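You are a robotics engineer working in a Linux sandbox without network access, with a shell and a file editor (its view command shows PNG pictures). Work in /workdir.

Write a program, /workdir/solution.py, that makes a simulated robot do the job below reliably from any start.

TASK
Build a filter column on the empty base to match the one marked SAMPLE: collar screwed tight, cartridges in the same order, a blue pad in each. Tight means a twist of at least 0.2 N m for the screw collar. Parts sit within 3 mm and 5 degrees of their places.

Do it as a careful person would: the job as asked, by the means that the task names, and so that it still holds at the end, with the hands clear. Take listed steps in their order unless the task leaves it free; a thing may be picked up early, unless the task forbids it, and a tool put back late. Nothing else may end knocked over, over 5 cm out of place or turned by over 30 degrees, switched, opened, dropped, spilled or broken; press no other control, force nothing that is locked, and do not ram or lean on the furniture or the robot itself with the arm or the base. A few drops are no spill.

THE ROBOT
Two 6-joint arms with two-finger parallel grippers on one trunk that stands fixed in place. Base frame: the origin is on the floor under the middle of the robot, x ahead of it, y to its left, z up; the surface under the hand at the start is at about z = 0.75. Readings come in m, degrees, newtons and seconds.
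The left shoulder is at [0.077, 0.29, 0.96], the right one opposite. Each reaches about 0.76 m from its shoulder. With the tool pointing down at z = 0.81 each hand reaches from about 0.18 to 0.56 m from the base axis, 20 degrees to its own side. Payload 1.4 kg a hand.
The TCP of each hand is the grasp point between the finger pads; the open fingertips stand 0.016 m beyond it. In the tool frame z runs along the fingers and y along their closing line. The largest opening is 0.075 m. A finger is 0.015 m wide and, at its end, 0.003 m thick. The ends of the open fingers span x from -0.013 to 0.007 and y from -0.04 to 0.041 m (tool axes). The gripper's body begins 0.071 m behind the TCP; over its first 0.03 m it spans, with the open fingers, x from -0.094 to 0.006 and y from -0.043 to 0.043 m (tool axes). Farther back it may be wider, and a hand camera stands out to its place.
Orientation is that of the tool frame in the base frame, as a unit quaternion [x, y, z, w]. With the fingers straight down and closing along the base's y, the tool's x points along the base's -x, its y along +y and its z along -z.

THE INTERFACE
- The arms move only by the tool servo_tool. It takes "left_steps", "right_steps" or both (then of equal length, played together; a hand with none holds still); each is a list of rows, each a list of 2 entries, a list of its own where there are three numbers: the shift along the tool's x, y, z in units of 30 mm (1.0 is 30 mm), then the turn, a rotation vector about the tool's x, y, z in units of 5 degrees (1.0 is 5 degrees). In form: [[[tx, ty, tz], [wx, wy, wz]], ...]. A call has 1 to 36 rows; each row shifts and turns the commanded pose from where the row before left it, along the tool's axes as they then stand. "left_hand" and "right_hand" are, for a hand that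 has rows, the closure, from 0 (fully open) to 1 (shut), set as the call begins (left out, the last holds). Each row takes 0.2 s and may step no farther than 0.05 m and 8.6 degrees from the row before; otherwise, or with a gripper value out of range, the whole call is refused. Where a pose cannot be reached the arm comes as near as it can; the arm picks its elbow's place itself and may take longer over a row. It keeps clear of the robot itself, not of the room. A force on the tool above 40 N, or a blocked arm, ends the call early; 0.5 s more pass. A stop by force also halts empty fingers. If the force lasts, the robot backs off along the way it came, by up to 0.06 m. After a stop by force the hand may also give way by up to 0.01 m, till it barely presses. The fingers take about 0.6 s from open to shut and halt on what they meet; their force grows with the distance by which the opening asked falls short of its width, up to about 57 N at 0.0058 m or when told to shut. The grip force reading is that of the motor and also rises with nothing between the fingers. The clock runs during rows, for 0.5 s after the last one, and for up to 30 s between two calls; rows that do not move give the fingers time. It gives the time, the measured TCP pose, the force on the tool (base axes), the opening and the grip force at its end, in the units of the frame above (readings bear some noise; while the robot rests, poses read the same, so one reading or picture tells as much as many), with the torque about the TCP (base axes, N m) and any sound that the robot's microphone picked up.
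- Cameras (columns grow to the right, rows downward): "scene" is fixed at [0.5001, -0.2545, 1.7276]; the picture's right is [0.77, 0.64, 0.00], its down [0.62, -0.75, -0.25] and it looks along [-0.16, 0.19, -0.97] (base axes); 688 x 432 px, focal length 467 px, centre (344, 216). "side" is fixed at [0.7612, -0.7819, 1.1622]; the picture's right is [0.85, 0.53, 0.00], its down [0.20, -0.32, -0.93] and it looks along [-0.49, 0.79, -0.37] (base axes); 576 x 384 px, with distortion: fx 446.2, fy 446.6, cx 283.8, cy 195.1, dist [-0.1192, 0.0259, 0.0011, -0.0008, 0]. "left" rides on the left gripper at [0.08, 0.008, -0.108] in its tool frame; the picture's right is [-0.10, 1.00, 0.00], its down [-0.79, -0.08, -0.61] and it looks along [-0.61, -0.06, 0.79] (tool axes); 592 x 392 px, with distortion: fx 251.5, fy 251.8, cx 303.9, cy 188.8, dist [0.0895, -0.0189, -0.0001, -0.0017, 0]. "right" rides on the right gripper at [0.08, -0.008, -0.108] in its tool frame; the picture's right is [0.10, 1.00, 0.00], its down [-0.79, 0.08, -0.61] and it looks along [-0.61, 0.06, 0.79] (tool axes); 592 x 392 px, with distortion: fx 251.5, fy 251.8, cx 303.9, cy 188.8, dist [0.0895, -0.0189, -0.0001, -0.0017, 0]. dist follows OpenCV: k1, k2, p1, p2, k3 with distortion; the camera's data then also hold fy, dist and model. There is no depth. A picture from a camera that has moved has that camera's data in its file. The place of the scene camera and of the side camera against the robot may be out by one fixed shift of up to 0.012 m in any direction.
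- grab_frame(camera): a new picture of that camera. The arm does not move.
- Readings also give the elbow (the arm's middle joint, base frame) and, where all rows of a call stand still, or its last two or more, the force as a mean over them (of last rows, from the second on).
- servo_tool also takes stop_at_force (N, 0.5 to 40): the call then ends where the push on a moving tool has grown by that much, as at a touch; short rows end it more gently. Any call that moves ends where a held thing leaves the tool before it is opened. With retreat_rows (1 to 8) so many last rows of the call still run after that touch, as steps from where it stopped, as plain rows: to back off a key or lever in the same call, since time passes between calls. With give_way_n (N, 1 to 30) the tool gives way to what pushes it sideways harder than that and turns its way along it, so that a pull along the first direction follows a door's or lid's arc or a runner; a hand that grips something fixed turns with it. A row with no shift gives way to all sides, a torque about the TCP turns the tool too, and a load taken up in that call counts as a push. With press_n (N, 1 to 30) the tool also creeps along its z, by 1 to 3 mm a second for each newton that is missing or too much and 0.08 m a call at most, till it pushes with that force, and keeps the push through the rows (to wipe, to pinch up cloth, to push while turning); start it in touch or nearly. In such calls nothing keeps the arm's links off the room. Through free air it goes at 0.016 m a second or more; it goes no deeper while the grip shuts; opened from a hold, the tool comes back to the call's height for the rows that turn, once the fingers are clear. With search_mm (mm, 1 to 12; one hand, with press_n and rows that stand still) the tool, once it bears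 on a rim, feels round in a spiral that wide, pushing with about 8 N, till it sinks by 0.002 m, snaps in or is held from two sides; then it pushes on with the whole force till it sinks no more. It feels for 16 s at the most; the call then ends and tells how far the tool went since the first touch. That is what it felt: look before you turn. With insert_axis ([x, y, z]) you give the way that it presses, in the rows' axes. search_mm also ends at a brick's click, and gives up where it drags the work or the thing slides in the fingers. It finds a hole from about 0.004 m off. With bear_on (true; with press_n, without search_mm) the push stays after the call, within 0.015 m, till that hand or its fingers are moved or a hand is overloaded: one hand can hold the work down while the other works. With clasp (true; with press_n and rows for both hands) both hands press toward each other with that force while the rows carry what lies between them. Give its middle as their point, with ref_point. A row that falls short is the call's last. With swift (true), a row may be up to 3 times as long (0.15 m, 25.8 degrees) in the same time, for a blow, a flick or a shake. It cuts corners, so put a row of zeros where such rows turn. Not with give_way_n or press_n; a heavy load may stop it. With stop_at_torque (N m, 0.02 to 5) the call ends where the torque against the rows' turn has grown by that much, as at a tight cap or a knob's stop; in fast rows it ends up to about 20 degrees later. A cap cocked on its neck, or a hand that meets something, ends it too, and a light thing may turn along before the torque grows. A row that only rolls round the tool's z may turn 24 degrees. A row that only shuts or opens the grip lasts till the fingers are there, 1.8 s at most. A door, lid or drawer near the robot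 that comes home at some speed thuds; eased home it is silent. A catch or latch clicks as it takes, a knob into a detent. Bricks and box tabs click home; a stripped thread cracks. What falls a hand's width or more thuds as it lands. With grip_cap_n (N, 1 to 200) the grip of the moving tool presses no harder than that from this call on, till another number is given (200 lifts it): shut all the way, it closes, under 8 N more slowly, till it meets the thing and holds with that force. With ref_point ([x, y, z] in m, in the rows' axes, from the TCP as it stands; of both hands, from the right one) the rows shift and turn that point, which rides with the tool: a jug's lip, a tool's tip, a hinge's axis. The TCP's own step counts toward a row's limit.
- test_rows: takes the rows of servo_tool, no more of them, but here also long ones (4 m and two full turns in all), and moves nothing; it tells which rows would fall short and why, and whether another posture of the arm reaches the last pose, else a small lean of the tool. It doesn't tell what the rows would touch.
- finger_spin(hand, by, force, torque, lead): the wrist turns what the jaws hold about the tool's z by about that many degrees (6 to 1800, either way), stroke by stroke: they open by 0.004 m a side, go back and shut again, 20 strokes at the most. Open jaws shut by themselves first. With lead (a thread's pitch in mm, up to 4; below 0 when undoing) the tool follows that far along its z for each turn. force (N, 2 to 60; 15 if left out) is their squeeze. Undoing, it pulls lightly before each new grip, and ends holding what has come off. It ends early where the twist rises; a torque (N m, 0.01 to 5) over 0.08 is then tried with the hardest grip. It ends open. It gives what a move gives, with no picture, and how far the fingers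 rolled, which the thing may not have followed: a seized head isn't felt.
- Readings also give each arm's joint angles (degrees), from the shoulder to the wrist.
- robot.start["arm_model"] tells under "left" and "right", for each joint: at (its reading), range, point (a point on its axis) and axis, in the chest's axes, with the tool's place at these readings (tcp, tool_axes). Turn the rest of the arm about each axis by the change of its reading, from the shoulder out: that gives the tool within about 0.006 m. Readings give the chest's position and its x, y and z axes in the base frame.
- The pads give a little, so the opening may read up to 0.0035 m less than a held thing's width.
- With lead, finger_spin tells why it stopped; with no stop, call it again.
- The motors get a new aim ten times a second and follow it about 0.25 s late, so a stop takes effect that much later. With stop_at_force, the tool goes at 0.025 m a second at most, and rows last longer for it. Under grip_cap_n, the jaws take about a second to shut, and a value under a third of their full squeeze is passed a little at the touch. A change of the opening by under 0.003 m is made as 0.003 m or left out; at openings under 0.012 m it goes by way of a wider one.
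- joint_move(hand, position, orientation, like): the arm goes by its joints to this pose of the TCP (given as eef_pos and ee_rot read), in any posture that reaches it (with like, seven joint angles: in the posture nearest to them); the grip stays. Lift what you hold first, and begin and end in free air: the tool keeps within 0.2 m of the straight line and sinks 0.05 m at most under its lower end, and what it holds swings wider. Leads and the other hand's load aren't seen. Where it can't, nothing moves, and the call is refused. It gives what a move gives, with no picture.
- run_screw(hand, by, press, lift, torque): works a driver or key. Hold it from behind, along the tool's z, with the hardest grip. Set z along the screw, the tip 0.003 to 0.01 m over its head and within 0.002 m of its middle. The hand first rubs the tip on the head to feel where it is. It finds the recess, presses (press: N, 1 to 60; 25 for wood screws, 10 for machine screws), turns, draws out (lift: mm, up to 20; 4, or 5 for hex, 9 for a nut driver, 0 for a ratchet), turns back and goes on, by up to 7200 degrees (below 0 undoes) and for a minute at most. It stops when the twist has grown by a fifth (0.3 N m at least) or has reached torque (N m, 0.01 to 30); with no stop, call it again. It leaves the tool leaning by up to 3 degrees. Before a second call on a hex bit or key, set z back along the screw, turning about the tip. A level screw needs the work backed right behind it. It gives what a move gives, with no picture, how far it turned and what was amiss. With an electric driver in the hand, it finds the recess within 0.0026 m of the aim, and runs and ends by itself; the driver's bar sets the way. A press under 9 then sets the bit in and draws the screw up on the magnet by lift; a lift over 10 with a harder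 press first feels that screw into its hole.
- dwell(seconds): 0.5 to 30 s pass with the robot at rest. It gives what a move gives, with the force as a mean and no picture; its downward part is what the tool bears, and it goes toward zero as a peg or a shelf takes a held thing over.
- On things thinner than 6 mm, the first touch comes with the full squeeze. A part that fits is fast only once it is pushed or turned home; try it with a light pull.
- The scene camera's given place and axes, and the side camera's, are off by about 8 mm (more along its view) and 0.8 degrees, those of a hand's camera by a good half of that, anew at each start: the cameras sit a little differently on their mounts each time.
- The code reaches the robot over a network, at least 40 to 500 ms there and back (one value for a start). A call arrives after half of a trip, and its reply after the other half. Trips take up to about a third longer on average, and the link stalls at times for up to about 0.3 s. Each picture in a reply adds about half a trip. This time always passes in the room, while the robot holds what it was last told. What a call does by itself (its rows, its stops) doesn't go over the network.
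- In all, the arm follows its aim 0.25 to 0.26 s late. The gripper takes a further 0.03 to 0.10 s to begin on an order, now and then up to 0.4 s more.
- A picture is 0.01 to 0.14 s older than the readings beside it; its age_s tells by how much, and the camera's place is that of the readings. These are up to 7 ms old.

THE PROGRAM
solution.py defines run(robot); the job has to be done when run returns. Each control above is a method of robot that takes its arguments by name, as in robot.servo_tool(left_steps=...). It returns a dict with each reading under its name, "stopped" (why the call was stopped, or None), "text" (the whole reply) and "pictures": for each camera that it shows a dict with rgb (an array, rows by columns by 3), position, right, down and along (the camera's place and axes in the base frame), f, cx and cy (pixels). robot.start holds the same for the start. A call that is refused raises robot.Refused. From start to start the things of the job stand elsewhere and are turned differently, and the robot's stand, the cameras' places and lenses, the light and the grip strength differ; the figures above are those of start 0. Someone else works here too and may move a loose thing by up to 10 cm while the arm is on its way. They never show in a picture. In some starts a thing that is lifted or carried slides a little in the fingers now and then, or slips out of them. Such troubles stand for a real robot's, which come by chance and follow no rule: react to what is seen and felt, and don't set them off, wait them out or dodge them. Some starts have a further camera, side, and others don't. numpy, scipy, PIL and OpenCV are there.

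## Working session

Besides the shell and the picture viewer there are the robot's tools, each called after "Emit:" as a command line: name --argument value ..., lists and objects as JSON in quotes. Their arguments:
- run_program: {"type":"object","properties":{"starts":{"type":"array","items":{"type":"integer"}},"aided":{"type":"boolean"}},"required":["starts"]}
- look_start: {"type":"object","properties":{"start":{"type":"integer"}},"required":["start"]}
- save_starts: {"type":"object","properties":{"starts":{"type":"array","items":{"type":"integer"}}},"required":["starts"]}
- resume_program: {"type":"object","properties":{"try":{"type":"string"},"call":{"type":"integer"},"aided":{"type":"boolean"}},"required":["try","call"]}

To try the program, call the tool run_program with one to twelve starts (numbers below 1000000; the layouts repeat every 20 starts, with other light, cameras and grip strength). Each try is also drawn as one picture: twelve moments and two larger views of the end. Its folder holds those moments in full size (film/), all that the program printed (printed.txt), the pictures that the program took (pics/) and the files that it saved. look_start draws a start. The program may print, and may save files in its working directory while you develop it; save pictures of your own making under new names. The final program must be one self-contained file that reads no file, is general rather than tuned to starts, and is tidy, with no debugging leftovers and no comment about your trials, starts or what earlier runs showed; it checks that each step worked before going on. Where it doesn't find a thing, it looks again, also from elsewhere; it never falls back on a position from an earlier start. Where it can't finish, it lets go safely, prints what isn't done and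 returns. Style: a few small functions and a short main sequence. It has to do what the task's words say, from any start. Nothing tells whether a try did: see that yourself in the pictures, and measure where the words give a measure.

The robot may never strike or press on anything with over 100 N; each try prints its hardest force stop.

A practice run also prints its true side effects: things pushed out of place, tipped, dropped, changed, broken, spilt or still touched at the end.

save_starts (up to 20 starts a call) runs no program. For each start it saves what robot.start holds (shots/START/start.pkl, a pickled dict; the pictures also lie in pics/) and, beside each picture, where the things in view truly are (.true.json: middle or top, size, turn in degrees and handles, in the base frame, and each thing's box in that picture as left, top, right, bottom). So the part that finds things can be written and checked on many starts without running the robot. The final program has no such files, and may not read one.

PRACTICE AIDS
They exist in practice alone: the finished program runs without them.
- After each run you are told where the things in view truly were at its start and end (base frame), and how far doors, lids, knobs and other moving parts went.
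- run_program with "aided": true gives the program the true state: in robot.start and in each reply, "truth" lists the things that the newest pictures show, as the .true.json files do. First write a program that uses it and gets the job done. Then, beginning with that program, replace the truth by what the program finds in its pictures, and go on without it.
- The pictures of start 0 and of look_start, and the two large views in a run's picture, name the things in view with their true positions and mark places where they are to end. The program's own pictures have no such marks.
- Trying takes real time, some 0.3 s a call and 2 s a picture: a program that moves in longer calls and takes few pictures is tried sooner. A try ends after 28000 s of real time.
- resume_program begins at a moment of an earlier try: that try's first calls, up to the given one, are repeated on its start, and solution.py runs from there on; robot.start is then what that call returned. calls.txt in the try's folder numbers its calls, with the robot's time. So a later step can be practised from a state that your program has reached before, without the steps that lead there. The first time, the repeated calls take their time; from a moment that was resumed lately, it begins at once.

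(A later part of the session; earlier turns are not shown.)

```bash
cd /workdir/dev && wc -l *.py && cat job.py
```

```text
   168 act.py
     6 an1.py
    13 an10.py
    14 an11.py
    18 an12.py
    24 an2.py
    31 an3.py
    13 an4.py
    25 an5.py
    16 an6.py
    12 an7.py
    12 an8.py
    13 an9.py
    42 cloth0.py
    62 cloth1.py
   590 core.py
     9 crops.py
    12 e1.py
    20 e10.py
    15 e11.py
     9 e12.py
    11 e13.py
    11 e14.py
    19 e15.py
    24 e2.py
    43 e3.py
    35 e4.py
    37 e6.py
    52 e7.py
    28 e8.py
    48 e9.py
     8 ed.py
   121 find.py
   138 fit.py
    36 harness.py
    18 inject.py
   446 job.py
    23 joints.py
    17 kv.py
    78 lib0.py
    23 meas.py
    15 mont.py
    11 names.py
    23 ov.py
   133 plan.py
    20 plot.py
    16 replay.py
    38 ringmap.py
    15 rp.py
     7 t1.py
    23 t39.py
    18 t_band.py
    20 t_block.py
    16 t_col.py
    26 t_col2.py
    18 t_core.py
    24 t_core2.py
    14 t_core3.py
     7 t_crop.py
    32 t_det.py
     6 t_dims.py
    30 t_find.py
    20 t_fit.py
    12 t_grip.py
    10 t_h.py
    20 t_hold.py
    29 t_mount.py
    21 t_plan.py
    12 t_plan2.py
    12 t_pulse.py
    18 t_reach.py
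    10 t_rect.py
     4 t_rim.py
    14 t_ring.py
    20 t_sits.py
    25 t_tint.py
     7 t_turn.py
    17 vis0.py
    83 x0.py
    11 x1.py
  3197 total
from act import *

# ---------------------------------------------------------------- taking and setting down

SPACE = np.eye(6)[:3]
FINGERTIP = np.array([0.007, 0.0, 0.016])


def mouth(bench):
    return bench.column.position + bench.column.kind.height * UP


def seat(bench, sink):
    return pose(position=mouth(bench) - sink * UP)


def squared(hold):
    """A hold with the part's axis square to the closing line, as the fingers make it."""
    return pose(tool_axes(0, pitch_of(hold)).T, hold[:3, 3])


def in_fingers(arm):
    kind = arm.held.kind
    return -(0.012 if kind is PAD else 0.005) < arm.gap - kind.width < 0.004


def look_at_hold(bench, arm, fresh=False):
    """A view in which the held part has been found anew and is left out. A part that slides mostly sinks."""
    view, thing = bench.look(arm), arm.held
    kind, hold = thing.kind, arm.hold
    if not in_fingers(arm):
        raise Trouble(f"the {kind.name} is not in the fingers")
    T = view.tool @ hold @ np.diag([1, min(1, arm.gap / kind.width) if kind is PAD else 1, 1, 1])
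    across, up, none = view.tool[:3, 1], T[:3, 2], np.zeros(3)
    tilt = np.r_[np.cross(across, T[:3, 3] - view.tool[:3, 3]), across]
    if fresh:
        found = fit_outline([view], kind, T, [np.r_[0.002 * across, none], np.r_[0.0015 * up, none]], 0.01)[0]
        arm.middles.append(apply(np.linalg.inv(view.tool), found[:3, 3])[1])
        T = nudged(T, np.r_[(arm.middle - hold[1, 3]) * across, none])
    T, score = fit_outline([view], kind, T, [np.r_[0.003 * up, none]], 0.02)
    first = score  # dbg
    if fresh or score < 0.7 * thing.score:
        freedom = np.array([np.r_[0.0008 * np.cross(across, up), none], np.r_[0.001 * up, none], 0.025 * tilt])
        T, score = fit_outline([view], kind, T, freedom * (1 if fresh else 2), 0.03)
        thing.score = score
    arm.hold = squared(np.linalg.inv(view.tool) @ T)
    note('  hold', kind.name, '%.1f' % (arm.gap * 1000), hold[:3, 3] * 1000, '%.2f %.2f' % (first, score), hold[:3, :3].T @ (arm.hold - hold)[:3, 3] * 1000, '%.1f' % (pitch_of(arm.hold) - pitch_of(hold)), np.array(arm.middles[-1:]) * 1000 if fresh else '')  # dbg
    view.hide(apply(T, np.vstack([outline(kind, apply(np.linalg.inv(T), view.T[:3, 3]))[0], circle(kind.foot, 0)])))
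    return view


def refind(bench, arm, view, thing, spread):
    """A known thing's pose in a view, and its score. Its height is sure, so the arm's is set right by it."""
    for other in bench.loose:
        ahead = apply(np.linalg.inv(view.T), np.array([other.position, thing.position]))[:, 2]
        if apart(other.position, thing.position) > 0.02 and 0.04 < ahead[0] < ahead[1]:
            view.hide(np.vstack(other.hulls()))
    T, score = fit_outline([view], thing.kind, thing.T, np.diag([spread, spread, 0.001 if view.located else 0.003, 0, 0, 0])[:3], 0.015)
    error = T[2, 3] - thing.position[2]
    note('   refind', view.located, '%.1f' % (error * 1000))  # dbg
    if score > 0.7 * thing.kind.least:
        arm.rest = raised(arm.rest, -error)
    return raised(T, -error), score


def confirm(bench, arm, thing, yaw):
    """Has a close look at a loose thing; True if it is what and where it was taken to be."""
    kind, planned = thing.kind, thing.position.copy()
    bench.move(arm, vantage(arm, planned + kind.height * UP, bench.things, yaw + (-30, 30, 0, -60)[thing.doubts % 4], 20), OPEN)
    arm.sync()
    view = bench.look(arm)
    bench.refresh(view)
    fits = [(fit_outline([view], other, thing.T, FLOOR * 0.012), other) for other in ([COLLAR, HOPPER] if kind in (COLLAR, HOPPER) else [kind])]
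    (T, score), seen = max(fits, key=lambda fit: fit[0][1])
    note(' confirm', kind.name, thing.colour, thing in bench.loose, [float(round(f[0][1], 2)) for f in fits], (T[:3, 3] - planned) * 1000)  # dbg
    if not view.located or score < (0.7 if thing.doubts else 0.85) * seen.least:
        thing.doubts += 1
        return False
    thing.kind, thing.T = seen, T
    return thing in bench.loose and seen is kind and apart(T[:3, 3], planned) < 0.012


def take(bench, arm, thing, hold, yaw):
    """Grips a standing part and lifts it."""
    kind, hold = thing.kind, nudged(hold, [0, arm.middle, 0, 0, 0, 0])
    over = tool_at(hold, thing.position + (kind.height - kind.tips + 0.016) * UP, yaw)
    bench.move(arm, over, opening_for(kind))
    view = bench.look(arm)
    T, score = refind(bench, arm, view, thing, 0.002)
    note(' over', '%.2f' % score, (T[:3, 3] - thing.position) * 1000, offset(arm.T, over)[:3] * 1000)  # dbg
    if score < 0.7 * kind.least:
        raise Trouble(f"the {kind.name} is not where it was")
    thing.T, goal = T, tool_at(hold, T[:3, 3], yaw)
    arm.follow(arm.line(raised(goal, 0.012)))
    if arm.descend(goal, hold[:3, 3], slack=0.001) > 0.004:
        raise Trouble(f"the fingers do not get down beside the {kind.name}")
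    note(' at', (apply(arm.T, hold[:3, 3]) - thing.position) * 1000, np.degrees(offset(arm.T, goal)[3:]))  # dbg
    arm.grip(0, kind.squeeze)
    arm.held, arm.hold = thing, squared(np.linalg.inv(arm.T) @ thing.T)
    arm.hold[1, 3] = arm.middle
    bench.loose = [other for other in bench.loose if other is not thing]
    arm.follow(arm.line(raised(arm.T, 0.05)))
    look_at_hold(bench, arm, fresh=True)


def let_go(arm):
    """Opens the fingers, gently at first, and rises from between them. Fingertips that are caught in a cartridge's mouth rise first."""
    kind = arm.held.kind
    arm.relax()
    for _ in range(5):
        arm.grip(max(arm.gap + 0.0035, kind.width - 0.001), 2)
        if arm.gap > kind.width - 0.0025:
            arm.grip(opening_for(kind), 8)
            arm.held = None
            arm.follow(arm.line(raised(arm.T, 0.045)))
            return
        note('  blocked', arm.gap)  # dbg
        arm.grip(0, kind.squeeze)
        arm.lift(0.002, FINGERTIP)
    raise Trouble("the fingers do not open")


def headings(bench, arm, position):
    """How awkward each yaw is for standing the held part at position."""
    around_it = [thing for thing in bench.things if apart(thing.position, position) > 0.001]
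    return stance_costs(arm, [arm.hold], position, opening_for(arm.held.kind), around_it, (0, 0.04))[0]


def free_place(bench, arm, target):
    """A clear place on the table for the held part, from which it is easily taken on to target."""
    kind = arm.held.kind
    places = [np.array([x, y, TABLE]) for x in np.arange(0.34, 0.6, 0.03) for y in np.arange(-0.4, 0.3, 0.03)]
    room = [min(apart(place, thing.position) - thing.kind.radius for thing in bench.things) - kind.radius for place in places]
    ranked = sorted(zip(room, places), key=lambda entry: apart(entry[1], [0.42, target[1], 0]) - 4 * min(entry[0], 0.06))
    costs = [(headings(bench, arm, place).min() + min(best_carry(bench.arms, kind, place, target, bench.things)[0], 50), place)
             for _, place in ranked[:16]]
    cost, place = min(costs, key=lambda entry: entry[0])
    if np.isinf(cost):
        raise Trouble(f"there is no place to put the {kind.name} down")
    return place


def set_down(bench, arm):
    """Stands the held part on a free place on the table."""
    bench.placed = None
    thing, place = arm.held, free_place(bench, arm, mouth(bench))
    yaw = YAWS[headings(bench, arm, place).argmin()]
    note(' set down', place, yaw)  # dbg
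    bench.move(arm, tool_at(arm.hold, place + 0.04 * UP, yaw))
    look_at_hold(bench, arm)
    goal = tool_at(arm.hold, place, yaw)
    arm.follow(arm.line(raised(goal, 0.012)))
    arm.descend(goal, arm.hold[:3, 3], 0.001, slack=0.003)
    thing.T = pose(position=np.r_[apply(arm.T, arm.hold[:3, 3])[:2], TABLE])
    bench.loose.append(thing)
    let_go(arm)


def effort(bench, thing, column):
    """How awkward it is to bring a loose part onto a column, if need be by way of another place; 100 if impossible."""
    things, target = bench.things + [column], column.position + column.kind.height * UP
    cost = best_carry(bench.arms, thing.kind, thing.position, target, things)[0]
    return cost if cost < 15 else min(15 + best_carry(bench.arms, thing.kind, thing.position, thing.position, things)[0], 100)


def choose(bench, things):
    """Of like parts, the least doubtful one, and of these the one that the grown column would hinder most."""
    grown = Thing(column_of(5), bench.column.position)
    return things[0] if len(things) == 1 else min(
        things, key=lambda thing: 200 * thing.doubts + 1.1 * effort(bench, thing, bench.column) - effort(bench, thing, grown))


def fetch(bench, kind, colour):
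    """Brings a part of this kind and colour into a hand that can set it on the column, and returns that arm."""
    relayed, searches = [], 0
    for _ in range(20):
        likely = [thing for thing in bench.loose if thing.kind is kind and thing.doubts < 2 + searches]
        likely = [thing for thing in likely if thing.colour == colour] or [thing for thing in likely if thing.colour is None]
        if not likely:
            searches += 1
            if searches > 2:
                break
            bench.search()
            continue
        thing = choose(bench, [thing for thing in likely if thing in relayed and not thing.doubts] or likely)
        target = seat(bench, 0 if kind is PAD else kind.sink)[:3, 3]
        cost, arm, hold, yaw = best_carry(bench.arms, kind, thing.position, target, bench.things)
        handy = best_carry(bench.arms, kind, np.array([0.42, target[1], TABLE]), target, [bench.sample])[0]
        relay = cost > handy + (50 if thing in relayed else 5)
        if relay:
            cost, arm, hold, yaw = best_carry(bench.arms, kind, thing.position, thing.position, bench.things)
        note('fetch', kind.name, colour, thing.position, arm.name, 'cost %.1f' % cost, 'yaw', yaw, 'pitch', pitch_of(hold).round(), relay, arm.reply['t'])  # dbg
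        if np.isinf(cost):
            thing.doubts += 1
        elif not confirm(bench, arm, thing, yaw) or thing.colour != colour:
            thing.doubts += thing.colour is None and colour is not None
        else:
            take(bench, arm, thing, hold, yaw)
            if not relay:
                return arm
            set_down(bench, arm)
            relayed.append(thing)
    raise Failure(f"no {colour + ' ' if colour else ''}{kind.name} was found within reach")


# ---------------------------------------------------------------- building

# Where to aim in successive tries, ahead of and beside the mouth as it is seen, in mm.
SHIFTS = [(0, 0), (-1.5, 0), (1.5, 0), (0, 0), (-3, 0), (3, 0), (0, 1.5), (0, -1.5)]


def find_top(bench, arm, view, spread, share=0.8):
    """Finds the top part of the column anew in a view; False if it is not there."""
    top = bench.top()
    T, score = refind(bench, arm, view, top, spread)
    note('  top', top.kind.name, '%.2f' % score, (T[:3, 3] - top.position) * 1000)  # dbg
    if score < share * top.kind.least:
        return False
    bench.column.T[:2, 3] = T[:2, 3]
    return True


def hover(bench, arm):
    """Brings the held part over the column's mouth, following the column if it has been moved. Returns the yaw."""
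    for _ in range(4):
        costs = headings(bench, arm, mouth(bench))
        if np.isinf(costs.min()):
            raise Trouble(f"the {arm.name} arm cannot reach the column")
        yaw = YAWS[costs.argmin()]
        bench.move(arm, tool_at(arm.hold, mouth(bench) + 0.035 * UP, yaw))
        view = look_at_hold(bench, arm)
        if find_top(bench, arm, view, 0.003):
            return yaw
        bench.refresh(view)
        bench.park(arm)
        bench.refresh(bench.scene())
    raise Trouble("the column cannot be made out")


def wiggle(arm, goal):
    """Pushes the held part down lightly and strains it round in a widening spiral, so that it slides onto its seat."""
    point, angles = arm.hold[:3, 3], np.linspace(0, 5 * np.pi, 26)
    spiral = np.linspace(0.003, 0.012, len(angles))[:, None] * np.c_[np.cos(angles), np.sin(angles)]
    arm.press(arm.through([nudged(goal, np.r_[shift, 0, 0, 0, 0]) for shift in [(0, 0)] * 3 + list(spiral) + [(0, 0)] * 2]), point, 4)
    arm.press([arm.q] * 3, point, 0)


def insert(bench, arm):
    """Lowers the held part into the column's mouth. A pad enters only so far that the fingertips stay outside."""
    kind, yaw = arm.held.kind, hover(bench, arm)
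    for shift in SHIFTS:
        over = tool_at(arm.hold, mouth(bench) + 0.014 * UP, yaw)
        arm.follow(arm.line(over, 0.005))
        note('  line', offset(arm.T, over)[:3] * 1000)  # dbg
        if not find_top(bench, arm, look_at_hold(bench, arm), 0.001, 0.6):
            raise Trouble("the column is not where it was")
        depth = apply(np.linalg.inv(arm.hold), FINGERTIP)[2] - 0.0025 if kind is PAD else kind.sink - 0.0005
        goal = tool_at(arm.hold, mouth(bench) + turn(np.radians([0, 0, yaw])) @ np.r_[shift, 0] / 1000, yaw)
        if arm.descend(goal, arm.hold[:3, 3], depth) > -0.003 and kind is COLLAR:
            note('  wiggle', (apply(arm.T, arm.hold[:3, 3]) - mouth(bench)) * 1000)  # dbg
            wiggle(arm, goal)
        miss = apply(arm.T, arm.hold[:3, 3]) - mouth(bench)
        note(' insert', shift, miss * 1000, 'depth %.1f' % (depth * 1000), np.degrees((arm.T @ arm.hold)[:2, 2]), arm.reply[arm.name + '_contact_force'])  # dbg
        if miss[2] < (0.001 if kind is PAD else 0.0025) - depth and np.hypot(*miss[:2]) < (0.0025 if kind is PAD else 0.008):
            return
    raise Trouble(f"the {kind.name} does not go in")


def sits(bench, view, kind, sink):
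    """Whether the view shows a part of this kind upright and that deep in the column's mouth."""
    T, score = fit_outline([view], kind, seat(bench, sink), np.diag([0.002, 0.002, 0.003, 0.03, 0.03, 0])[:5], 0.02)
    face = view.project(apply(T, circle(kind.face[0] / 1000, (kind.face[1] - 2) / 1000, 24)))
    blue = np.median(tint_of(sample(view.rgb, face) / 200)[:, 1])
    coloured = blue > 0.04 if kind.blue else blue < 0.2
    note(' sits', kind.name, '%.2f %.2f' % (score, blue), view.located, offset(T, seat(bench, sink))[:3] * 1000, np.degrees(T[:2, 2]))  # dbg
    return coloured and score > 0.9 * kind.least and -0.004 < T[2, 3] - seat(bench, sink)[2, 3] < 0.0025 and T[2, 2] > np.cos(np.radians(4))


def seated(bench, kind, sink, arm=None):
    """Whether a part sits in its place, as seen from where the arm is or else from up to three other places."""
    if arm and sits(bench, bench.look(arm), kind, sink):
        return True
    return any(sits(bench, view, kind, sink) for view in islice(bench.views_of(mouth(bench), (0, -40, 40), 25, (0.15, 0.19)), 3))


def poke(bench):
    """Pushes a pad that has caught in the cartridge's mouth down with the fingertips. True if it sits then."""
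    _, arm, hold, yaw = best_carry(bench.arms, PAD, mouth(bench), mouth(bench), [bench.sample] + bench.loose)
    bench.move(arm, tool_at(hold, mouth(bench) + 0.035 * UP, yaw), 0.012)
    if not find_top(bench, arm, bench.look(arm), 0.003, 0.6):
        raise Trouble("the column is not where it was")
    goal = tool_at(hold, mouth(bench), yaw)
    arm.follow(arm.line(raised(goal, 0.016)))
    arm.descend(goal, hold[:3, 3], 0.012, 0.0015, 0.006)
    arm.relax()
    arm.follow(arm.line(raised(arm.T, 0.05)))
    return seated(bench, PAD, PAD.sink, arm)


def add(bench, kind, colour=None):
    """Sets a part on the column, or a pad into it. What an earlier try left there is kept if it sits, else taken anew."""
    if not (bench.placed and (seated(bench, kind, kind.sink) or kind is PAD and poke(bench))):
        if bench.placed and kind is not PAD:
            bench.placed.T, bench.placed.doubts = seat(bench, kind.sink / 2), 1
            bench.loose.append(bench.placed)
        bench.placed = None
        arm = fetch(bench, kind, colour)
        insert(bench, arm)
        bench.placed, arm.held.T = arm.held, seat(bench, kind.sink)
        let_go(arm)
        if not seated(bench, kind, kind.sink, arm):
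            raise Trouble(f"the {kind.name} does not sit in its place")
    bench.placed = None
    if kind is not PAD:
        bench.level += 1
        bench.column.kind = column_of(bench.level)


def turning_range(costs):
    """The yaws, from high to low, through which the hand can turn in one stroke."""
    easy, low = costs < costs.min() + 2, costs.argmin()
    high = low
    for _ in range(10):
        up, down = (costs[i] if 0 <= i < len(YAWS) and easy[i] else np.inf for i in (high + 1, low - 1))
        high, low = high + (up < down), low - (down <= up and np.isfinite(down))
    return YAWS[low:high + 1][::-1]


def best_turning(bench):
    """The arm, the hold and the yaws for turning the collar in long strokes."""
    others, choices = [thing for thing in bench.things if thing is not bench.column], []
    holds = [hold_of(COLLAR, pitch) for pitch in PITCHES]
    for arm in bench.arms:
        for pitch, hold, costs in zip(PITCHES, holds, stance_costs(arm, holds, bench.top().position, OPEN, others, (0, 0.015))):
            if np.isfinite(costs.min()):
                yaws = turning_range(costs)
                choices.append((costs.min() + (pitch / 30) ** 2 + 20 / len(yaws), arm, nudged(hold, [0, arm.middle, 0, 0, 0, 0]), yaws))
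    if not choices:
        raise Trouble("no hand can turn the collar")
    return min(choices, key=lambda choice: choice[0])[1:]


def stroke(arm, hold, position, yaws, force, torques):
    """Turns the gripped collar through the yaws while pressing it down. True as soon as it resists enough."""
    point, yaw = hold[:3, 3], yaws[0]
    arm.press([arm.q] * 4, point, force)
    while yaw > yaws[-1]:
        start, yaw = yaw, max(yaws[-1], yaw - (10 if torques[-1] - np.median(torques) < 0.1 else 3))
        position = np.r_[position[:2], min(position[2], apply(arm.T, point)[2])]
        arm.press(arm.through([tool_at(hold, position, between) for between in np.linspace(start, yaw, 4)[1:]]), point, force)
        torques.append(arm.reply[arm.name + "_torque"][2])
        twists = np.array(torques[-3:]) - np.median(torques)
        note('   turn', yaw, '%.2f %.2f' % (torques[-1], twists[-1]), (apply(arm.T, point) - np.r_[position[:2], TABLE]) * 1000, arm.reply[arm.name + '_contact_force'])  # dbg
        if twists[-1] > 0.4 or twists.min() > 0.24:
            return True
    return False


def tighten(bench):
    """Screws the collar down, stroke by stroke, till it is tight on its seat."""
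    arm, hold, yaws = best_turning(bench)
    home, torques = bench.top().position[2], [0.12] * 9
    note('tighten', arm.name, yaws, pitch_of(hold).round(), arm.reply['t'])  # dbg
    collar = raised(bench.top().T, 0.003)
    bench.move(arm, tool_at(hold, collar[:3, 3] + 0.04 * UP, yaws[0]), OPEN)
    for count in range(int(1000 / max(np.ptp(yaws), 30)) + 1):
        arm.sync()
        collar, score = fit_outline([bench.look(arm)], COLLAR, collar, SPACE * 0.002)
        note('  stroke', '%.2f' % score, (collar[:3, 3] - bench.column.position) * 1000)  # dbg
        if score < 0.7 * COLLAR.least:
            raise Trouble("the collar is not where it was")
        bench.column.T[:2, 3], goal = collar[:2, 3], tool_at(hold, collar[:3, 3], yaws[0])
        if not count:
            arm.follow(arm.line(raised(goal, 0.012)))
        arm.descend(goal, hold[:3, 3], slack=0.001)
        arm.grip(0, COLLAR.squeeze)
        tight = stroke(arm, hold, collar[:3, 3], yaws, 4 if collar[2, 3] > home + 0.003 and count < 3 else 16, torques)
        arm.press([arm.q] * 4, hold[:3, 3], 0)
        arm.grip(OPEN)
        if tight:
            arm.follow(arm.line(raised(arm.T, 0.045)))
            if not seated(bench, COLLAR, COLLAR.height, arm):
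                raise Trouble("the collar is stiff but not down on its seat")
            return
        back = yaws[-1] + np.ptp(yaws) * eased(2 * len(yaws))
        lifts = np.minimum(np.arange(1, len(back) + 1), 4) * 0.002
        arm.follow(arm.through([tool_at(hold, collar[:3, 3] + lift * UP, yaw) for yaw, lift in zip(back, lifts)]))
    raise Failure("the collar does not get tight")


# ---------------------------------------------------------------- the job

def free_hands(bench):
    """Takes both hands out of whatever they are in, and puts down what they hold."""
    for arm in bench.arms:
        arm.relax()
        if not (arm.held and in_fingers(arm)):
            if arm.held and apart(apply(arm.T, arm.hold[:3, 3]), mouth(bench)) < 0.04:
                bench.placed, arm.held.T = arm.held, seat(bench, arm.held.kind.sink)
            arm.held = None
            arm.grip(max(arm.gap + 0.012, 0.04))
        if np.abs(arm.q - PARK).max() > 0.15:
            arm.lift(0.04, FINGERTIP)
        arm.sync()
        if arm.held:
            set_down(bench, arm)


def withdraw(bench):
    free_hands(bench)
    for arm in bench.arms:
        bench.park(arm)


def persist(bench, step, *arguments):
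    """Does a step. After a mishap it frees the hands, looks at the table anew and starts the step over."""
    for attempt in range(6):
        try:
            if attempt:
                free_hands(bench)
                bench.search()
            return step(bench, *arguments)
        except Trouble as trouble:
            note('TROUBLE', trouble)  # dbg
            print(f"Mishap: {trouble}.")
    raise Failure("there were too many mishaps")


def experiment(robot):
    bench, steps = Bench(robot), [("the whole column",)]
    try:
        persist(bench, Bench.survey)
        steps = [("setting the collar", add, COLLAR), ("tightening the collar", tighten)]
        for colour in persist(bench, read_sample):
            steps += [(f"the {colour} cartridge", add, CARTRIDGE, colour), ("its pad", add, PAD)]
        steps += [("the hopper", add, HOPPER), ("the cover", add, COVER)]
        while steps:
            persist(bench, *steps[0][1:])
            steps.pop(0)
        print("The column is built.")
    except Failure as failure:
        note('FAILURE', failure)  # dbg
        print(f"Stopped, because {failure}. Not done: {', '.join(step[0] for step in steps)}.")
    with suppress(Failure):
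        persist(bench, withdraw)
    note('done', bench.arms[0].reply['t'])  # dbg
```

```bash
cd /workdir/dev && cat inject.py harness.py mk.sh
```

```text
CAP=3000
_insert,_take,COUNT=insert,take,{}
DROPS={('collar',1),('cartridge',3),('hopper',1),('cover',1)}
BAD={('cartridge',1):(4,0),('pad',1):(4,0),('pad',2):(0,4),('pad',3):(-4,0),('hopper',1):(0,4),('cover',1):(-4,2)}
def take(bench,arm,thing,hold,yaw):
    _take(bench,arm,thing,hold,yaw)
    n=COUNT['t',thing.kind.name]=COUNT.get(('t',thing.kind.name),0)+1
    if (thing.kind.name,n) in DROPS:
        arm.grip(opening_for(thing.kind)); raise Trouble('INJECTED drop '+thing.kind.name)
def insert(bench,arm):
    kind=arm.held.kind; n=COUNT['i',kind.name]=COUNT.get(('i',kind.name),0)+1
    if (kind.name,n) not in BAD: return _insert(bench,arm)
    yaw=hover(bench,arm); note('INJECTED bad',kind.name)
    arm.follow(arm.line(tool_at(arm.hold,mouth(bench)+0.014*UP,yaw),0.005)); find_top(bench,arm,look_at_hold(bench,arm),0.001,0.6)
    goal=tool_at(arm.hold,mouth(bench)+turn(np.radians([0,0,yaw]))@np.r_[BAD[kind.name,n],0]/1000,yaw)
    arm.descend(goal,arm.hold[:3,3],-0.004 if kind is PAD else -0.0005)
    note('  released at',(apply(arm.T,arm.hold[:3,3])-mouth(bench))*1000)

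import pickle, os, time, sys
np.set_printoptions(precision=2, suppress=True, linewidth=200)
RESUME=None; CAP=2100
class Rec:
    def __init__(s, robot):
        s.robot=robot; s.Refused=robot.Refused; s.out=open('notes.txt','w'); s.old=[]
        if RESUME: s.old=pickle.load(open(f'/workdir/runs/{RESUME[0]}/log.pkl','rb'))[:RESUME[1]+1]
        s.start=s.old[0][2] if s.old else robot.start; s.log=[('start',{},s.start)]
    def __getattr__(s,name):
        def call(**kw):
            if len(s.log)<len(s.old):
                n,k,r=s.old[len(s.log)]
                assert n==name and all(np.shape(k[x])==np.shape(kw[x]) and np.allclose(k[x],kw[x],atol=2e-3) for x in k if 'steps' in x),('replay differs',len(s.log))
            else: r=getattr(s.robot,name)(**kw)
            s.log.append((name,kw,r))
            if (r.get('t') or 0)>CAP: raise RuntimeError('time cap')
            return r
        return call
    def note(s,*a):
        print(f'[{len(s.log)-1}]',*a,file=s.out,flush=True)
    def save(s): pickle.dump(s.log,open('log.pkl','wb'))
KEEP=[]
def keep(bench,arm,view):
    if arm and (not view.located or bench.calibration.surprise>35): note('  look',view.located,round(bench.calibration.surprise),arm.rest[:3,3]*1000)
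    KEEP.append(dict(call=len(bench.robot.log)-1,hand=arm and arm.name,view={**view.__dict__,'edges':{},'shown':view.shown.astype(np.uint8)},level=bench.level,column=bench.column.position.copy(),
        gap=arm and arm.gap,held=arm and arm.held and arm.held.kind.name,hold=arm.hold.copy() if arm and arm.held else None))
def note_things(b):
    note('things','; '.join(f"{t.kind.name[:4]} {t.colour or ''} {t.position[0]:.3f},{t.position[1]:.3f} s{t.score:.1f} d{t.seen_from:.2f}" for t in b.things))
def run(robot):
    global note
    rec=Rec(robot); note=rec.note
    try: experiment(rec)
    except Exception:
        import traceback; rec.note(traceback.format_exc()[-900:]); print('FAILED',repr(sys.exc_info()[1])[:150])
    finally: rec.save(); pickle.dump(KEEP,open('keep.pkl','wb')); note('cpu',round(time.process_time()))
#!/bin/bash
# mk.sh files... : joins dev files into solution.py
cd /workdir/dev; cat "$@" | grep -v -E '^from (core|fit|plan|act|find|job) import' > ../solution.py
[ -n "$RES" ] && echo "RESUME=($RES)" >> ../solution.py
python3 -m py_compile ../solution.py
```

```bash
cd /workdir/dev && cat act.py fit.py
```

```text
from plan import *

# ---------------------------------------------------------------- the work place

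LOOSE = [COLLAR, CARTRIDGE, PAD, HOPPER, COVER]
# Places (yaw, pitch, x, y, z) from which the right hand looks over the table; the left hand's are mirrored.
STATIONS = [(0, 5, 0.33, -0.3, 0.95), (60, 20, 0.4, -0.25, 0.92), (-20, 25, 0.4, -0.15, 0.9),
            (30, 35, 0.55, -0.2, 0.95), (70, 15, 0.4, -0.4, 1.0), (10, 15, 0.35, -0.2, 0.87)]


def apart(one, other):
    return np.linalg.norm((one - other)[:2])


class Bench:
    """The arms, and what is known about the things on the table."""

    def __init__(self, robot):
        self.robot, self.calibration = robot, Calibration()
        self.arms = [Arm(robot, name, self.calibration) for name in HANDS]
        self.sample, self.column = Thing(SAMPLE, [np.inf] * 3), Thing(column_of(0), [np.inf] * 3)
        self.loose, self.placed, self.level = [], None, 0

    @property
    def things(self):
        return [thing for thing in [self.sample, self.column, self.placed] + self.loose if thing and thing.found]

    def top(self):
        """The column's top part."""
        kind, z = STACK[self.level - 1] if self.level else (self.column.kind, 0)
        return Thing(kind, self.column.position + z / 1000 * UP)

    def park(self, arm):
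        """Folds an arm away, with what it holds upright."""
        goal = PARK.copy()
        goal[3] -= np.radians(pitch_of(arm.hold) - 20) if arm.held else 0
        if np.abs(arm.q - goal).max() > 0.15:
            arm.follow(route(arm, goal, self.things))

    def move(self, arm, T, opening=None):
        """Takes one hand to the pose T, with the other out of its way."""
        goal, reached = arm.joints_for(T)
        if not reached:
            raise Trouble(f"the {arm.name} arm cannot reach there")
        for other in self.arms:
            if other is not arm:
                self.park(other)
        arm.follow(route(arm, goal, self.things), opening)

    def look(self, arm):
        view, balls = arm.look(), hand_shape(arm.gap)
        fingers = balls[balls[:, 3] == 0, :3]
        roots = fingers[fingers[:, 2] < -0.05]
        for points in (fingers[fingers[:, 1] > 0], fingers[fingers[:, 1] < 0], np.vstack([roots, roots - 0.04 * UP])):
            view.hide(apply(view.tool, points))
        keep(self, arm, view)  # dbg
        return view

    def views_of(self, point, yaws, *stance):
        """Views of a point with either hand's camera, one after the other."""
        for yaw in yaws:
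            for arm in self.arms if point[1] < 0.1 else self.arms[::-1]:
                try:
                    T = vantage(arm, point, self.things, yaw, *stance)
                except Trouble:
                    continue
                self.move(arm, T, OPEN)
                yield self.look(arm)

    def scene(self):
        view = View(self.robot.grab_frame(camera="scene")["pictures"]["scene"])
        view.corners = cloth_corners(view, 1.0)
        if self.calibration.scene is None:
            self.calibration.map_from(view)
        view.T = self.calibration.scene_pose()
        keep(self, None, view)  # dbg
        return view

    def tour(self, arm):
        """Views from those of the arm's stations that are clear, drawn back a little where need be."""
        side, views = -np.sign(arm.points[0, 1]), []
        for yaw, pitch, x, y, z in STATIONS:
            poses = np.array([pose(tool_axes(side * yaw, pitch), [x - back, side * y, z]) for back in (0, 0.04, 0.08)])
            q, reached = arm.joints_for(poses)
            clear = poses[reached & (clearance(arm, q, hand_shape(OPEN), self.things) > 0.045)]
            if len(clear):
                self.move(arm, clear[0], OPEN)
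                views.append(self.look(arm))
        return [view for view in views if view.located]

    def track(self, chart, thing, other):
        """Finds the sample or the column, or follows it if it has been moved."""
        here = outline_scores(chart.view, thing.kind, thing.T, np.zeros((1, 6)), 1.6)[0] if thing.found else 0
        for new in chart.detect([thing.kind], max(0.7, here + 0.3)):
            if not thing.found or apart(new.position, thing.position) < min(0.13, apart(new.position, other.position)):
                note(' track', thing.kind is SAMPLE, thing.position, new.position, here, new.score)  # dbg
                thing.T = new.T
                break
        if thing.found:
            chart.blot(thing)

    def refresh(self, view):
        """Brings the list of things up to date with a view."""
        chart = Chart(view)
        self.track(chart, self.sample, self.column)
        self.track(chart, self.column, self.sample)
        if self.placed:
            chart.blot(self.placed)
        self.loose = [thing for thing in self.loose if not chart.bare(thing)]
        for new in chart.detect(LOOSE):
            old = min(self.loose, key=lambda thing: apart(thing.position, new.position), default=None)
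            sure = new.score > (0.6 if new.seen_from > 0.8 else new.kind.least if new.seen_from < 0.43 else np.inf)
            if old is None or apart(old.position, new.position) > 0.028:
                old = new
                self.loose += [new] * bool(sure)
            elif new.kind is old.kind:
                old.score = max(old.score, new.score)
                if new.seen_from < max(old.seen_from, 0.3) and (sure or old.seen_from > 0.5 or apart(old.position, new.position) < 0.008):
                    old.T, old.seen_from, old.doubts = new.T, new.seen_from, min(old.doubts, 1) if sure else old.doubts
            elif sure and new.seen_from < 0.5 and (new.score > old.score or old.seen_from > 0.5 or old.doubts):
                old.kind, old.T, old.score, old.seen_from, old.doubts = new.kind, new.T, new.score, new.seen_from, 0
            old.colour = (chart.colour(old) or old.colour) if old.kind is CARTRIDGE else None
        return chart

    def survey(self):
        """Folds the arms away, finds the things and learns the errors of the cameras and arms."""
        for arm in self.arms:
            arm.follow(arm.sweep(np.r_[arm.q[0], PARK[1:]]), OPEN)
            arm.follow(arm.sweep(PARK))
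        scene, views = self.scene(), []
        for arm in self.arms + [None]:
            self.sample.T[:3, 3], self.column.T[:3, 3], self.loose = np.inf, np.inf, []
            scene.T = self.calibration.scene_pose()
            self.refresh(scene)
            for view in views:
                self.calibration.refit(view)
                self.refresh(view)
            views += self.tour(arm) if arm else []
        self.calibration.fix_map()
        note_things(self)  # dbg

    def search(self):
        """Looks again, from above and with both hands."""
        for arm in self.arms:
            self.park(arm)
        self.refresh(self.scene())
        for arm in self.arms:
            for view in self.tour(arm):
                self.refresh(view)


def read_sample(bench):
    """The colours of the sample's cartridges, from the bottom up."""
    heights = [z / 1000 for kind, z in STACK if kind is CARTRIDGE]
    if not (bench.sample.found and bench.column.found):
        raise Trouble("the sample or the empty base is not in sight")
    for view in bench.views_of(bench.sample.position + 0.12 * UP, (None, -40, 40), 30, (0.24, 0.3), 8):
        T, score = fit_outline([view], SAMPLE, bench.sample.T, FLOOR * 0.005)
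        chart = Chart(view)
        bands = [chart.band(T[:3, 3] + z * UP) for z in heights]
        note('sample', bands, score, (T[:3, 3] - bench.sample.position) * 1000)  # dbg
        if score > 0.7 and all(band is not None for band in bands):
            plain = [band[0] for band in bands if colour_name(band, 0) == "white"] or [0]
            order = [colour_name(band, np.mean(plain)) for band in bands]
            if len(set(order)) == len(order) and np.ptp(plain) > 0.08:
                bench.sample.T = T
                return order
    raise Trouble("the sample's cartridges cannot be made out")
from core import *

# ---------------------------------------------------------------- the round parts

class Kind:
    """The shape and colour of a round part. Lengths are in mm from the middle of its underside.

    solids: the cylinders (radius, top) that cover it.
    rings: its circular edges (radius, height, the side that shows: 1 near, -1 far, 0 both).
    walls: its straight flanks (radius, height, radius, height).
    face, tint: a circle (radius, height) on it, and the least and most brightness and blueness there.
    grip: width, height of the fingertips, length of finger that overlaps, squeeze (N).
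    foot: the radius of its underside, and how deep that enters the part below.
    least: the score from which its outline counts as seen by a hand's camera.
    """

    def __init__(self, name, solids, rings, walls, face, tint, grip=None, foot=(0, 0), least=0.8):
        self.name, self.rings, self.walls, self.face, self.tint, self.least = name, rings, walls, face, tint, least
        self.blue = tint[1][0] > 0
        self.solids, (self.foot, self.sink) = np.array(solids) / 1000, np.array(foot) / 1000
        self.radius, self.height = self.solids.max(0)
        if grip:
            self.width, self.tips, self.overlap = np.array(grip[:3]) / 1000
            self.squeeze = grip[3]


BLUE, WHITE = ((0.2, 0.9), (0.2, 0.7)), ((0.75, 2.0), (-0.07, 0.09))
COLLAR = Kind("collar", [(29, 14), (21, 22)],
              [(20.7, 21.7, 0), (18.3, 21.4, -1), (28.6, 13.8, 0), (29, 1, 1), (11.5, 14, 1), (11.5, 11, -1), (21, 14, 1), (18.2, 14, -1)],
              [(29, 1, 29, 13)], (25, 14), BLUE, (58, 3, 6, 50), (29, 6), 1.35)
CARTRIDGE = Kind("cartridge", [(21, 44)],
                 [(20.7, 43.6, 0), (18.8, 43.6, 0), (21, 13.7, 1), (20.7, 8, 1), (17.8, 0.3, 1), (16.8, 26, -1)],
                 [(21, 9, 21, 43), (21, 8.5, 21, 13.5), (17.8, 1, 17.8, 5)], (5, 26), ((0.0, 1.2), (-0.16, 0.07)), (42, 16, 12, 40), (17.8, 8))
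PAD = Kind("pad", [(17.5, 8)], [(17.5, 8, 0), (17.5, 0, 1)], [(17.5, 1, 17.5, 7)], (10, 8), ((0.45, 1.2), (0.1, 0.42)), (35, 3, 3, 4), (17.5, 18), 1.4)
HOPPER = Kind("hopper", [(29, 38)], [(28.8, 37.7, 0), (27, 37.7, 0), (17.8, 0.3, 1)],
              [(29, 26, 29, 37), (20.7, 9, 28.5, 23.5)], (23, 36), ((0.1, 0.9), (0.2, 0.7)), (58, 21, 9, 25), (17.8, 8), 1.8)
COVER = Kind("cover", [(29, 9), (8, 24)], [(28.8, 8.5, -1), (29, 6, 1), (7.3, 23.8, 0), (7.5, 9, 1)],
             [(7.5, 10, 7.5, 23)], (17, 9), WHITE, (15, 12, 6, 30), (26.5, 6), 0.95)
STACK = [(COLLAR, 46), (CARTRIDGE, 60), (CARTRIDGE, 96), (CARTRIDGE, 132), (CARTRIDGE, 168), (HOPPER, 204), (COVER, 236)]


def column_of(count):
    """The base with the lowest count parts of the stack on it."""
    solids, rings, walls = [(52, 10), (26, 56)], [(50.7, 10, 0), (51.8, 8.5, 1), (52, 1.5, 1), (25.3, 10, 0)], [(25.4, 12, 25.4, 46)]
    if not count:
        rings += [(26, 49, 1), (26, 53, 1), (25, 56.3, -1)]
    for level, (kind, z) in enumerate(STACK[:count], 1):
        solids += [(1000 * radius, 1000 * top + z) for radius, top in kind.solids]
        rings += [(r, h + z, side if level == count else 1) for r, h, side in kind.rings if level == count or r > 20]
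        walls += [(r0, z0 + z, r1, z1 + z) for r0, z0, r1, z1 in kind.walls]
    return Kind("column", solids, rings, walls, (39, 10), ((0.3, 1.6), (-0.08, 0.12)))


SAMPLE = column_of(len(STACK))
SAMPLE.solids[0] = 0.056, 0.045


class Thing:
    def __init__(self, kind, position):
        self.kind, self.T = kind, pose(position=position)
        self.colour, self.score, self.seen_from, self.doubts = None, 0, np.inf, 0

    @property
    def found(self):
        return np.isfinite(self.position).all()

    @property
    def position(self):
        return self.T[:3, 3]

    def hulls(self, margin=0.003):
        """Sets of points whose hulls together cover the thing."""
        return [apply(self.T, np.vstack([circle(radius + margin, z) for z in (max(top - 0.05, 0), top)])) for radius, top in self.kind.solids]


def circle(radius, height, count=12):
    angle = np.arange(count) * 2 * np.pi / count
    return np.c_[radius * np.cos(angle), radius * np.sin(angle), np.full(count, height)]


def outline(kind, eye):
    """Points on the outline of a part as seen from eye, and the outline's direction there, in the part's frame."""
    points, along = [], []
    for radius, height, side in kind.rings:
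        openness = 1 if side > 0 else np.clip(3 * abs(eye[2] - height / 1000) / np.linalg.norm(eye), 0.25, 1)
        out = circle(1, 0, int(3 * radius * openness))
        out = out[side * (out @ eye - radius / 1000) >= 0]
        points.append((out * radius + height * UP) / 1000)
        along.append(np.cross(UP, out))
    for r0, z0, r1, z1 in kind.walls:
        spread = np.arccos(np.clip((r0 + (1000 * eye[2] - z0) * (r1 - r0) / (z1 - z0)) / (1000 * np.hypot(*eye[:2])), -1, 1))
        for angle in np.arctan2(eye[1], eye[0]) + np.array([-spread, spread]):
            out = np.array([np.cos(angle), np.sin(angle), 0])
            ends = (out * r0 + z0 * UP) / 1000, (out * r1 + z1 * UP) / 1000
            points.append(np.linspace(*ends, int((z1 - z0) / 2) + 1))
            along.append(np.tile(ends[1] - ends[0], (len(points[-1]), 1)))
    along = np.vstack(along)
    return np.vstack(points), along / np.linalg.norm(along, axis=1, keepdims=True)


def edge_field(rgb, blur):
    """How clearly an edge runs through each pixel, as a vector at twice the angle of its normal."""
    image = cv2.GaussianBlur(np.log(rgb.astype(np.float32) + 20), (0, 0), blur)
    grey = image.mean(2, keepdims=True)
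    field = 0
    for channels, floor in ((grey, 0.02), (image - grey, 0.015)):
        gx, gy = (cv2.Scharr(channels, -1, *d, scale=1 / 32).reshape(channels.shape) for d in ((1, 0), (0, 1)))
        xx, yy, xy = (gx * gx).sum(2), (gy * gy).sum(2), (gx * gy).sum(2)
        field = field + np.dstack([xx - yy, 2 * xy]) / (cv2.GaussianBlur(xx + yy, (0, 0), 2.5 * blur) + (floor / blur) ** 2)[..., None]
    return field


def outline_scores(view, kind, T, changes, blur):
    """How well the picture's edges follow the part's outline, for each small change of its pose T."""
    if blur not in view.edges:
        view.edges[blur] = edge_field(view.rgb, blur)
    points, along = outline(kind, apply(np.linalg.inv(T), view.T[:3, 3]))
    points, along = points @ T[:3, :3].T, along @ T[:3, :3].T
    way = view.project(T[:3, 3] + points + 0.001 * along) - view.project(T[:3, 3] + points)
    double = 2 * np.arctan2(way[:, 1], way[:, 0])
    moved = T[:3, 3] + changes[:, None, :3] + points @ np.swapaxes(turn(changes[:, 3:]), 1, 2)
    pixels = view.project(moved)
    field, shown = sample(view.edges[blur], pixels), sample(view.shown, pixels)
    return -(shown * (field[..., 0] * np.cos(double) + field[..., 1] * np.sin(double))).sum(1) / np.maximum(shown.sum(1), 0.5 * len(points))


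def fit_outline(views, kind, T, spread, pull=0.0):
    """The pose near T whose outline fits the views best, and its score. The rows of spread span the freedom."""
    random, spread = np.random.default_rng(0), np.asarray(spread)
    best, shape = np.zeros(len(spread)), np.eye(len(spread))
    for count, blur in [(1500, 1.6), (400, 1.6)] + [(250, 0.8)] * 6:
        tries = np.vstack([best, best + random.normal(size=(count, len(best))) @ shape.T])
        score = np.mean([outline_scores(view, kind, nudged(T, best @ spread), (tries - best) @ spread, blur) for view in views], 0)
        order = np.argsort(pull * (tries ** 2).sum(1) - score)[:12]
        best, value = tries[order[0]], score[order[0]]
        near = tries[order] - best
        shape = np.linalg.cholesky(near.T @ near / 12 + 0.04 * shape @ shape.T)
    return nudged(T, best @ spread), value
```

```bash
cd /workdir/runs; grep -n -A32 'INJECTED bad pad' 029_start139/notes.txt | grep -vE '   d |band' | cut -c1-150 | head -120
```

```text
204:[305] INJECTED bad pad
205-[307]   hold pad 26.9 [ 1.11  1.13 18.  ] 1.71 1.71 [-0.    0.    0.35] 0.0 
206-[307]    refind True -0.6
207-[307]   top cartridge 0.82 [-0.59  0.1   0.  ]
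217-[329]   released at [6.45 3.07 9.97]
218-[334]  sits pad 1.09 0.06 True [-3.83  1.22 -1.56] [ 0.39 -1.52]
219-[336]  sits pad 1.12 0.10 True [-2.58 -1.42 -1.31] [-1.1  -0.03]
220-[340]  sits pad 0.52 -0.04 True [0.75 0.44 0.4 ] [-1.14  1.59]
221-[344]  sits pad 0.73 0.13 True [0.3  1.59 1.76] [0.21 0.47]
222-[344] TROUBLE the pad does not sit in its place
224-[365]  track False [ 0.51 -0.12  0.75] [ 0.51 -0.12  0.75] 0.6308946725191278 0.9723259752432718
229-[375]  sits pad 1.15 0.15 True [-6.64 -1.62 -4.31] [-1.02 -0.14]
230-[379]  sits pad 0.60 -0.03 True [-0.77 -3.66  7.65] [-0.25 -0.42]
231-[383]  sits pad 0.80 0.13 True [-3.49  1.07 -2.36] [0.17 0.89]
232-[385]    refind True -0.2
233-[385]   top cartridge 0.86 [-1.79 -2.21  0.  ]
--
274:[462] INJECTED bad pad
275-[464]   hold pad 29.9 [ 2.83  1.12 17.63] 1.07 1.40 [ 0.52  0.   -1.43] 4.2 
276-[464]    refind True 0.1
277-[464]   top cartridge 0.80 [-1.   -0.59  0.  ]
282-[475]   released at [-0.09  3.97  4.24]
283-[480]  sits pad 1.21 0.22 True [-2.68  1.73  8.47] [-1.82 -1.2 ]
284-[482]  sits pad 1.22 0.25 True [-2.42 -0.14 -3.19] [ 0.95 -0.25]
285-[486]  sits pad 0.78 0.21 True [ 0.79 -3.12  6.1 ] [ 0.4  -1.04]
286-[490]  sits pad 1.35 0.21 True [-2.25 -3.67  6.6 ] [-1.49 -0.39]
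287-[490] TROUBLE the pad does not sit in its place
289-[511]  track False [ 0.51 -0.12  0.75] [ 0.51 -0.12  0.75] 0.6616328808611042 1.0757291598028258
294-[521]  sits pad 1.18 0.25 True [-3.79 -0.02  5.12] [-2.44  0.59]
295-[525]  sits pad 0.81 0.21 True [-2.96 -5.21  3.87] [-0.48 -1.  ]
296-[529]  sits pad 1.04 0.21 True [-2.01 -5.76  2.41] [ 0.91 -0.06]
297-[531]    refind True -0.9
298-[531]   top cartridge 0.96 [-7.25 -0.87  0.  ]
```

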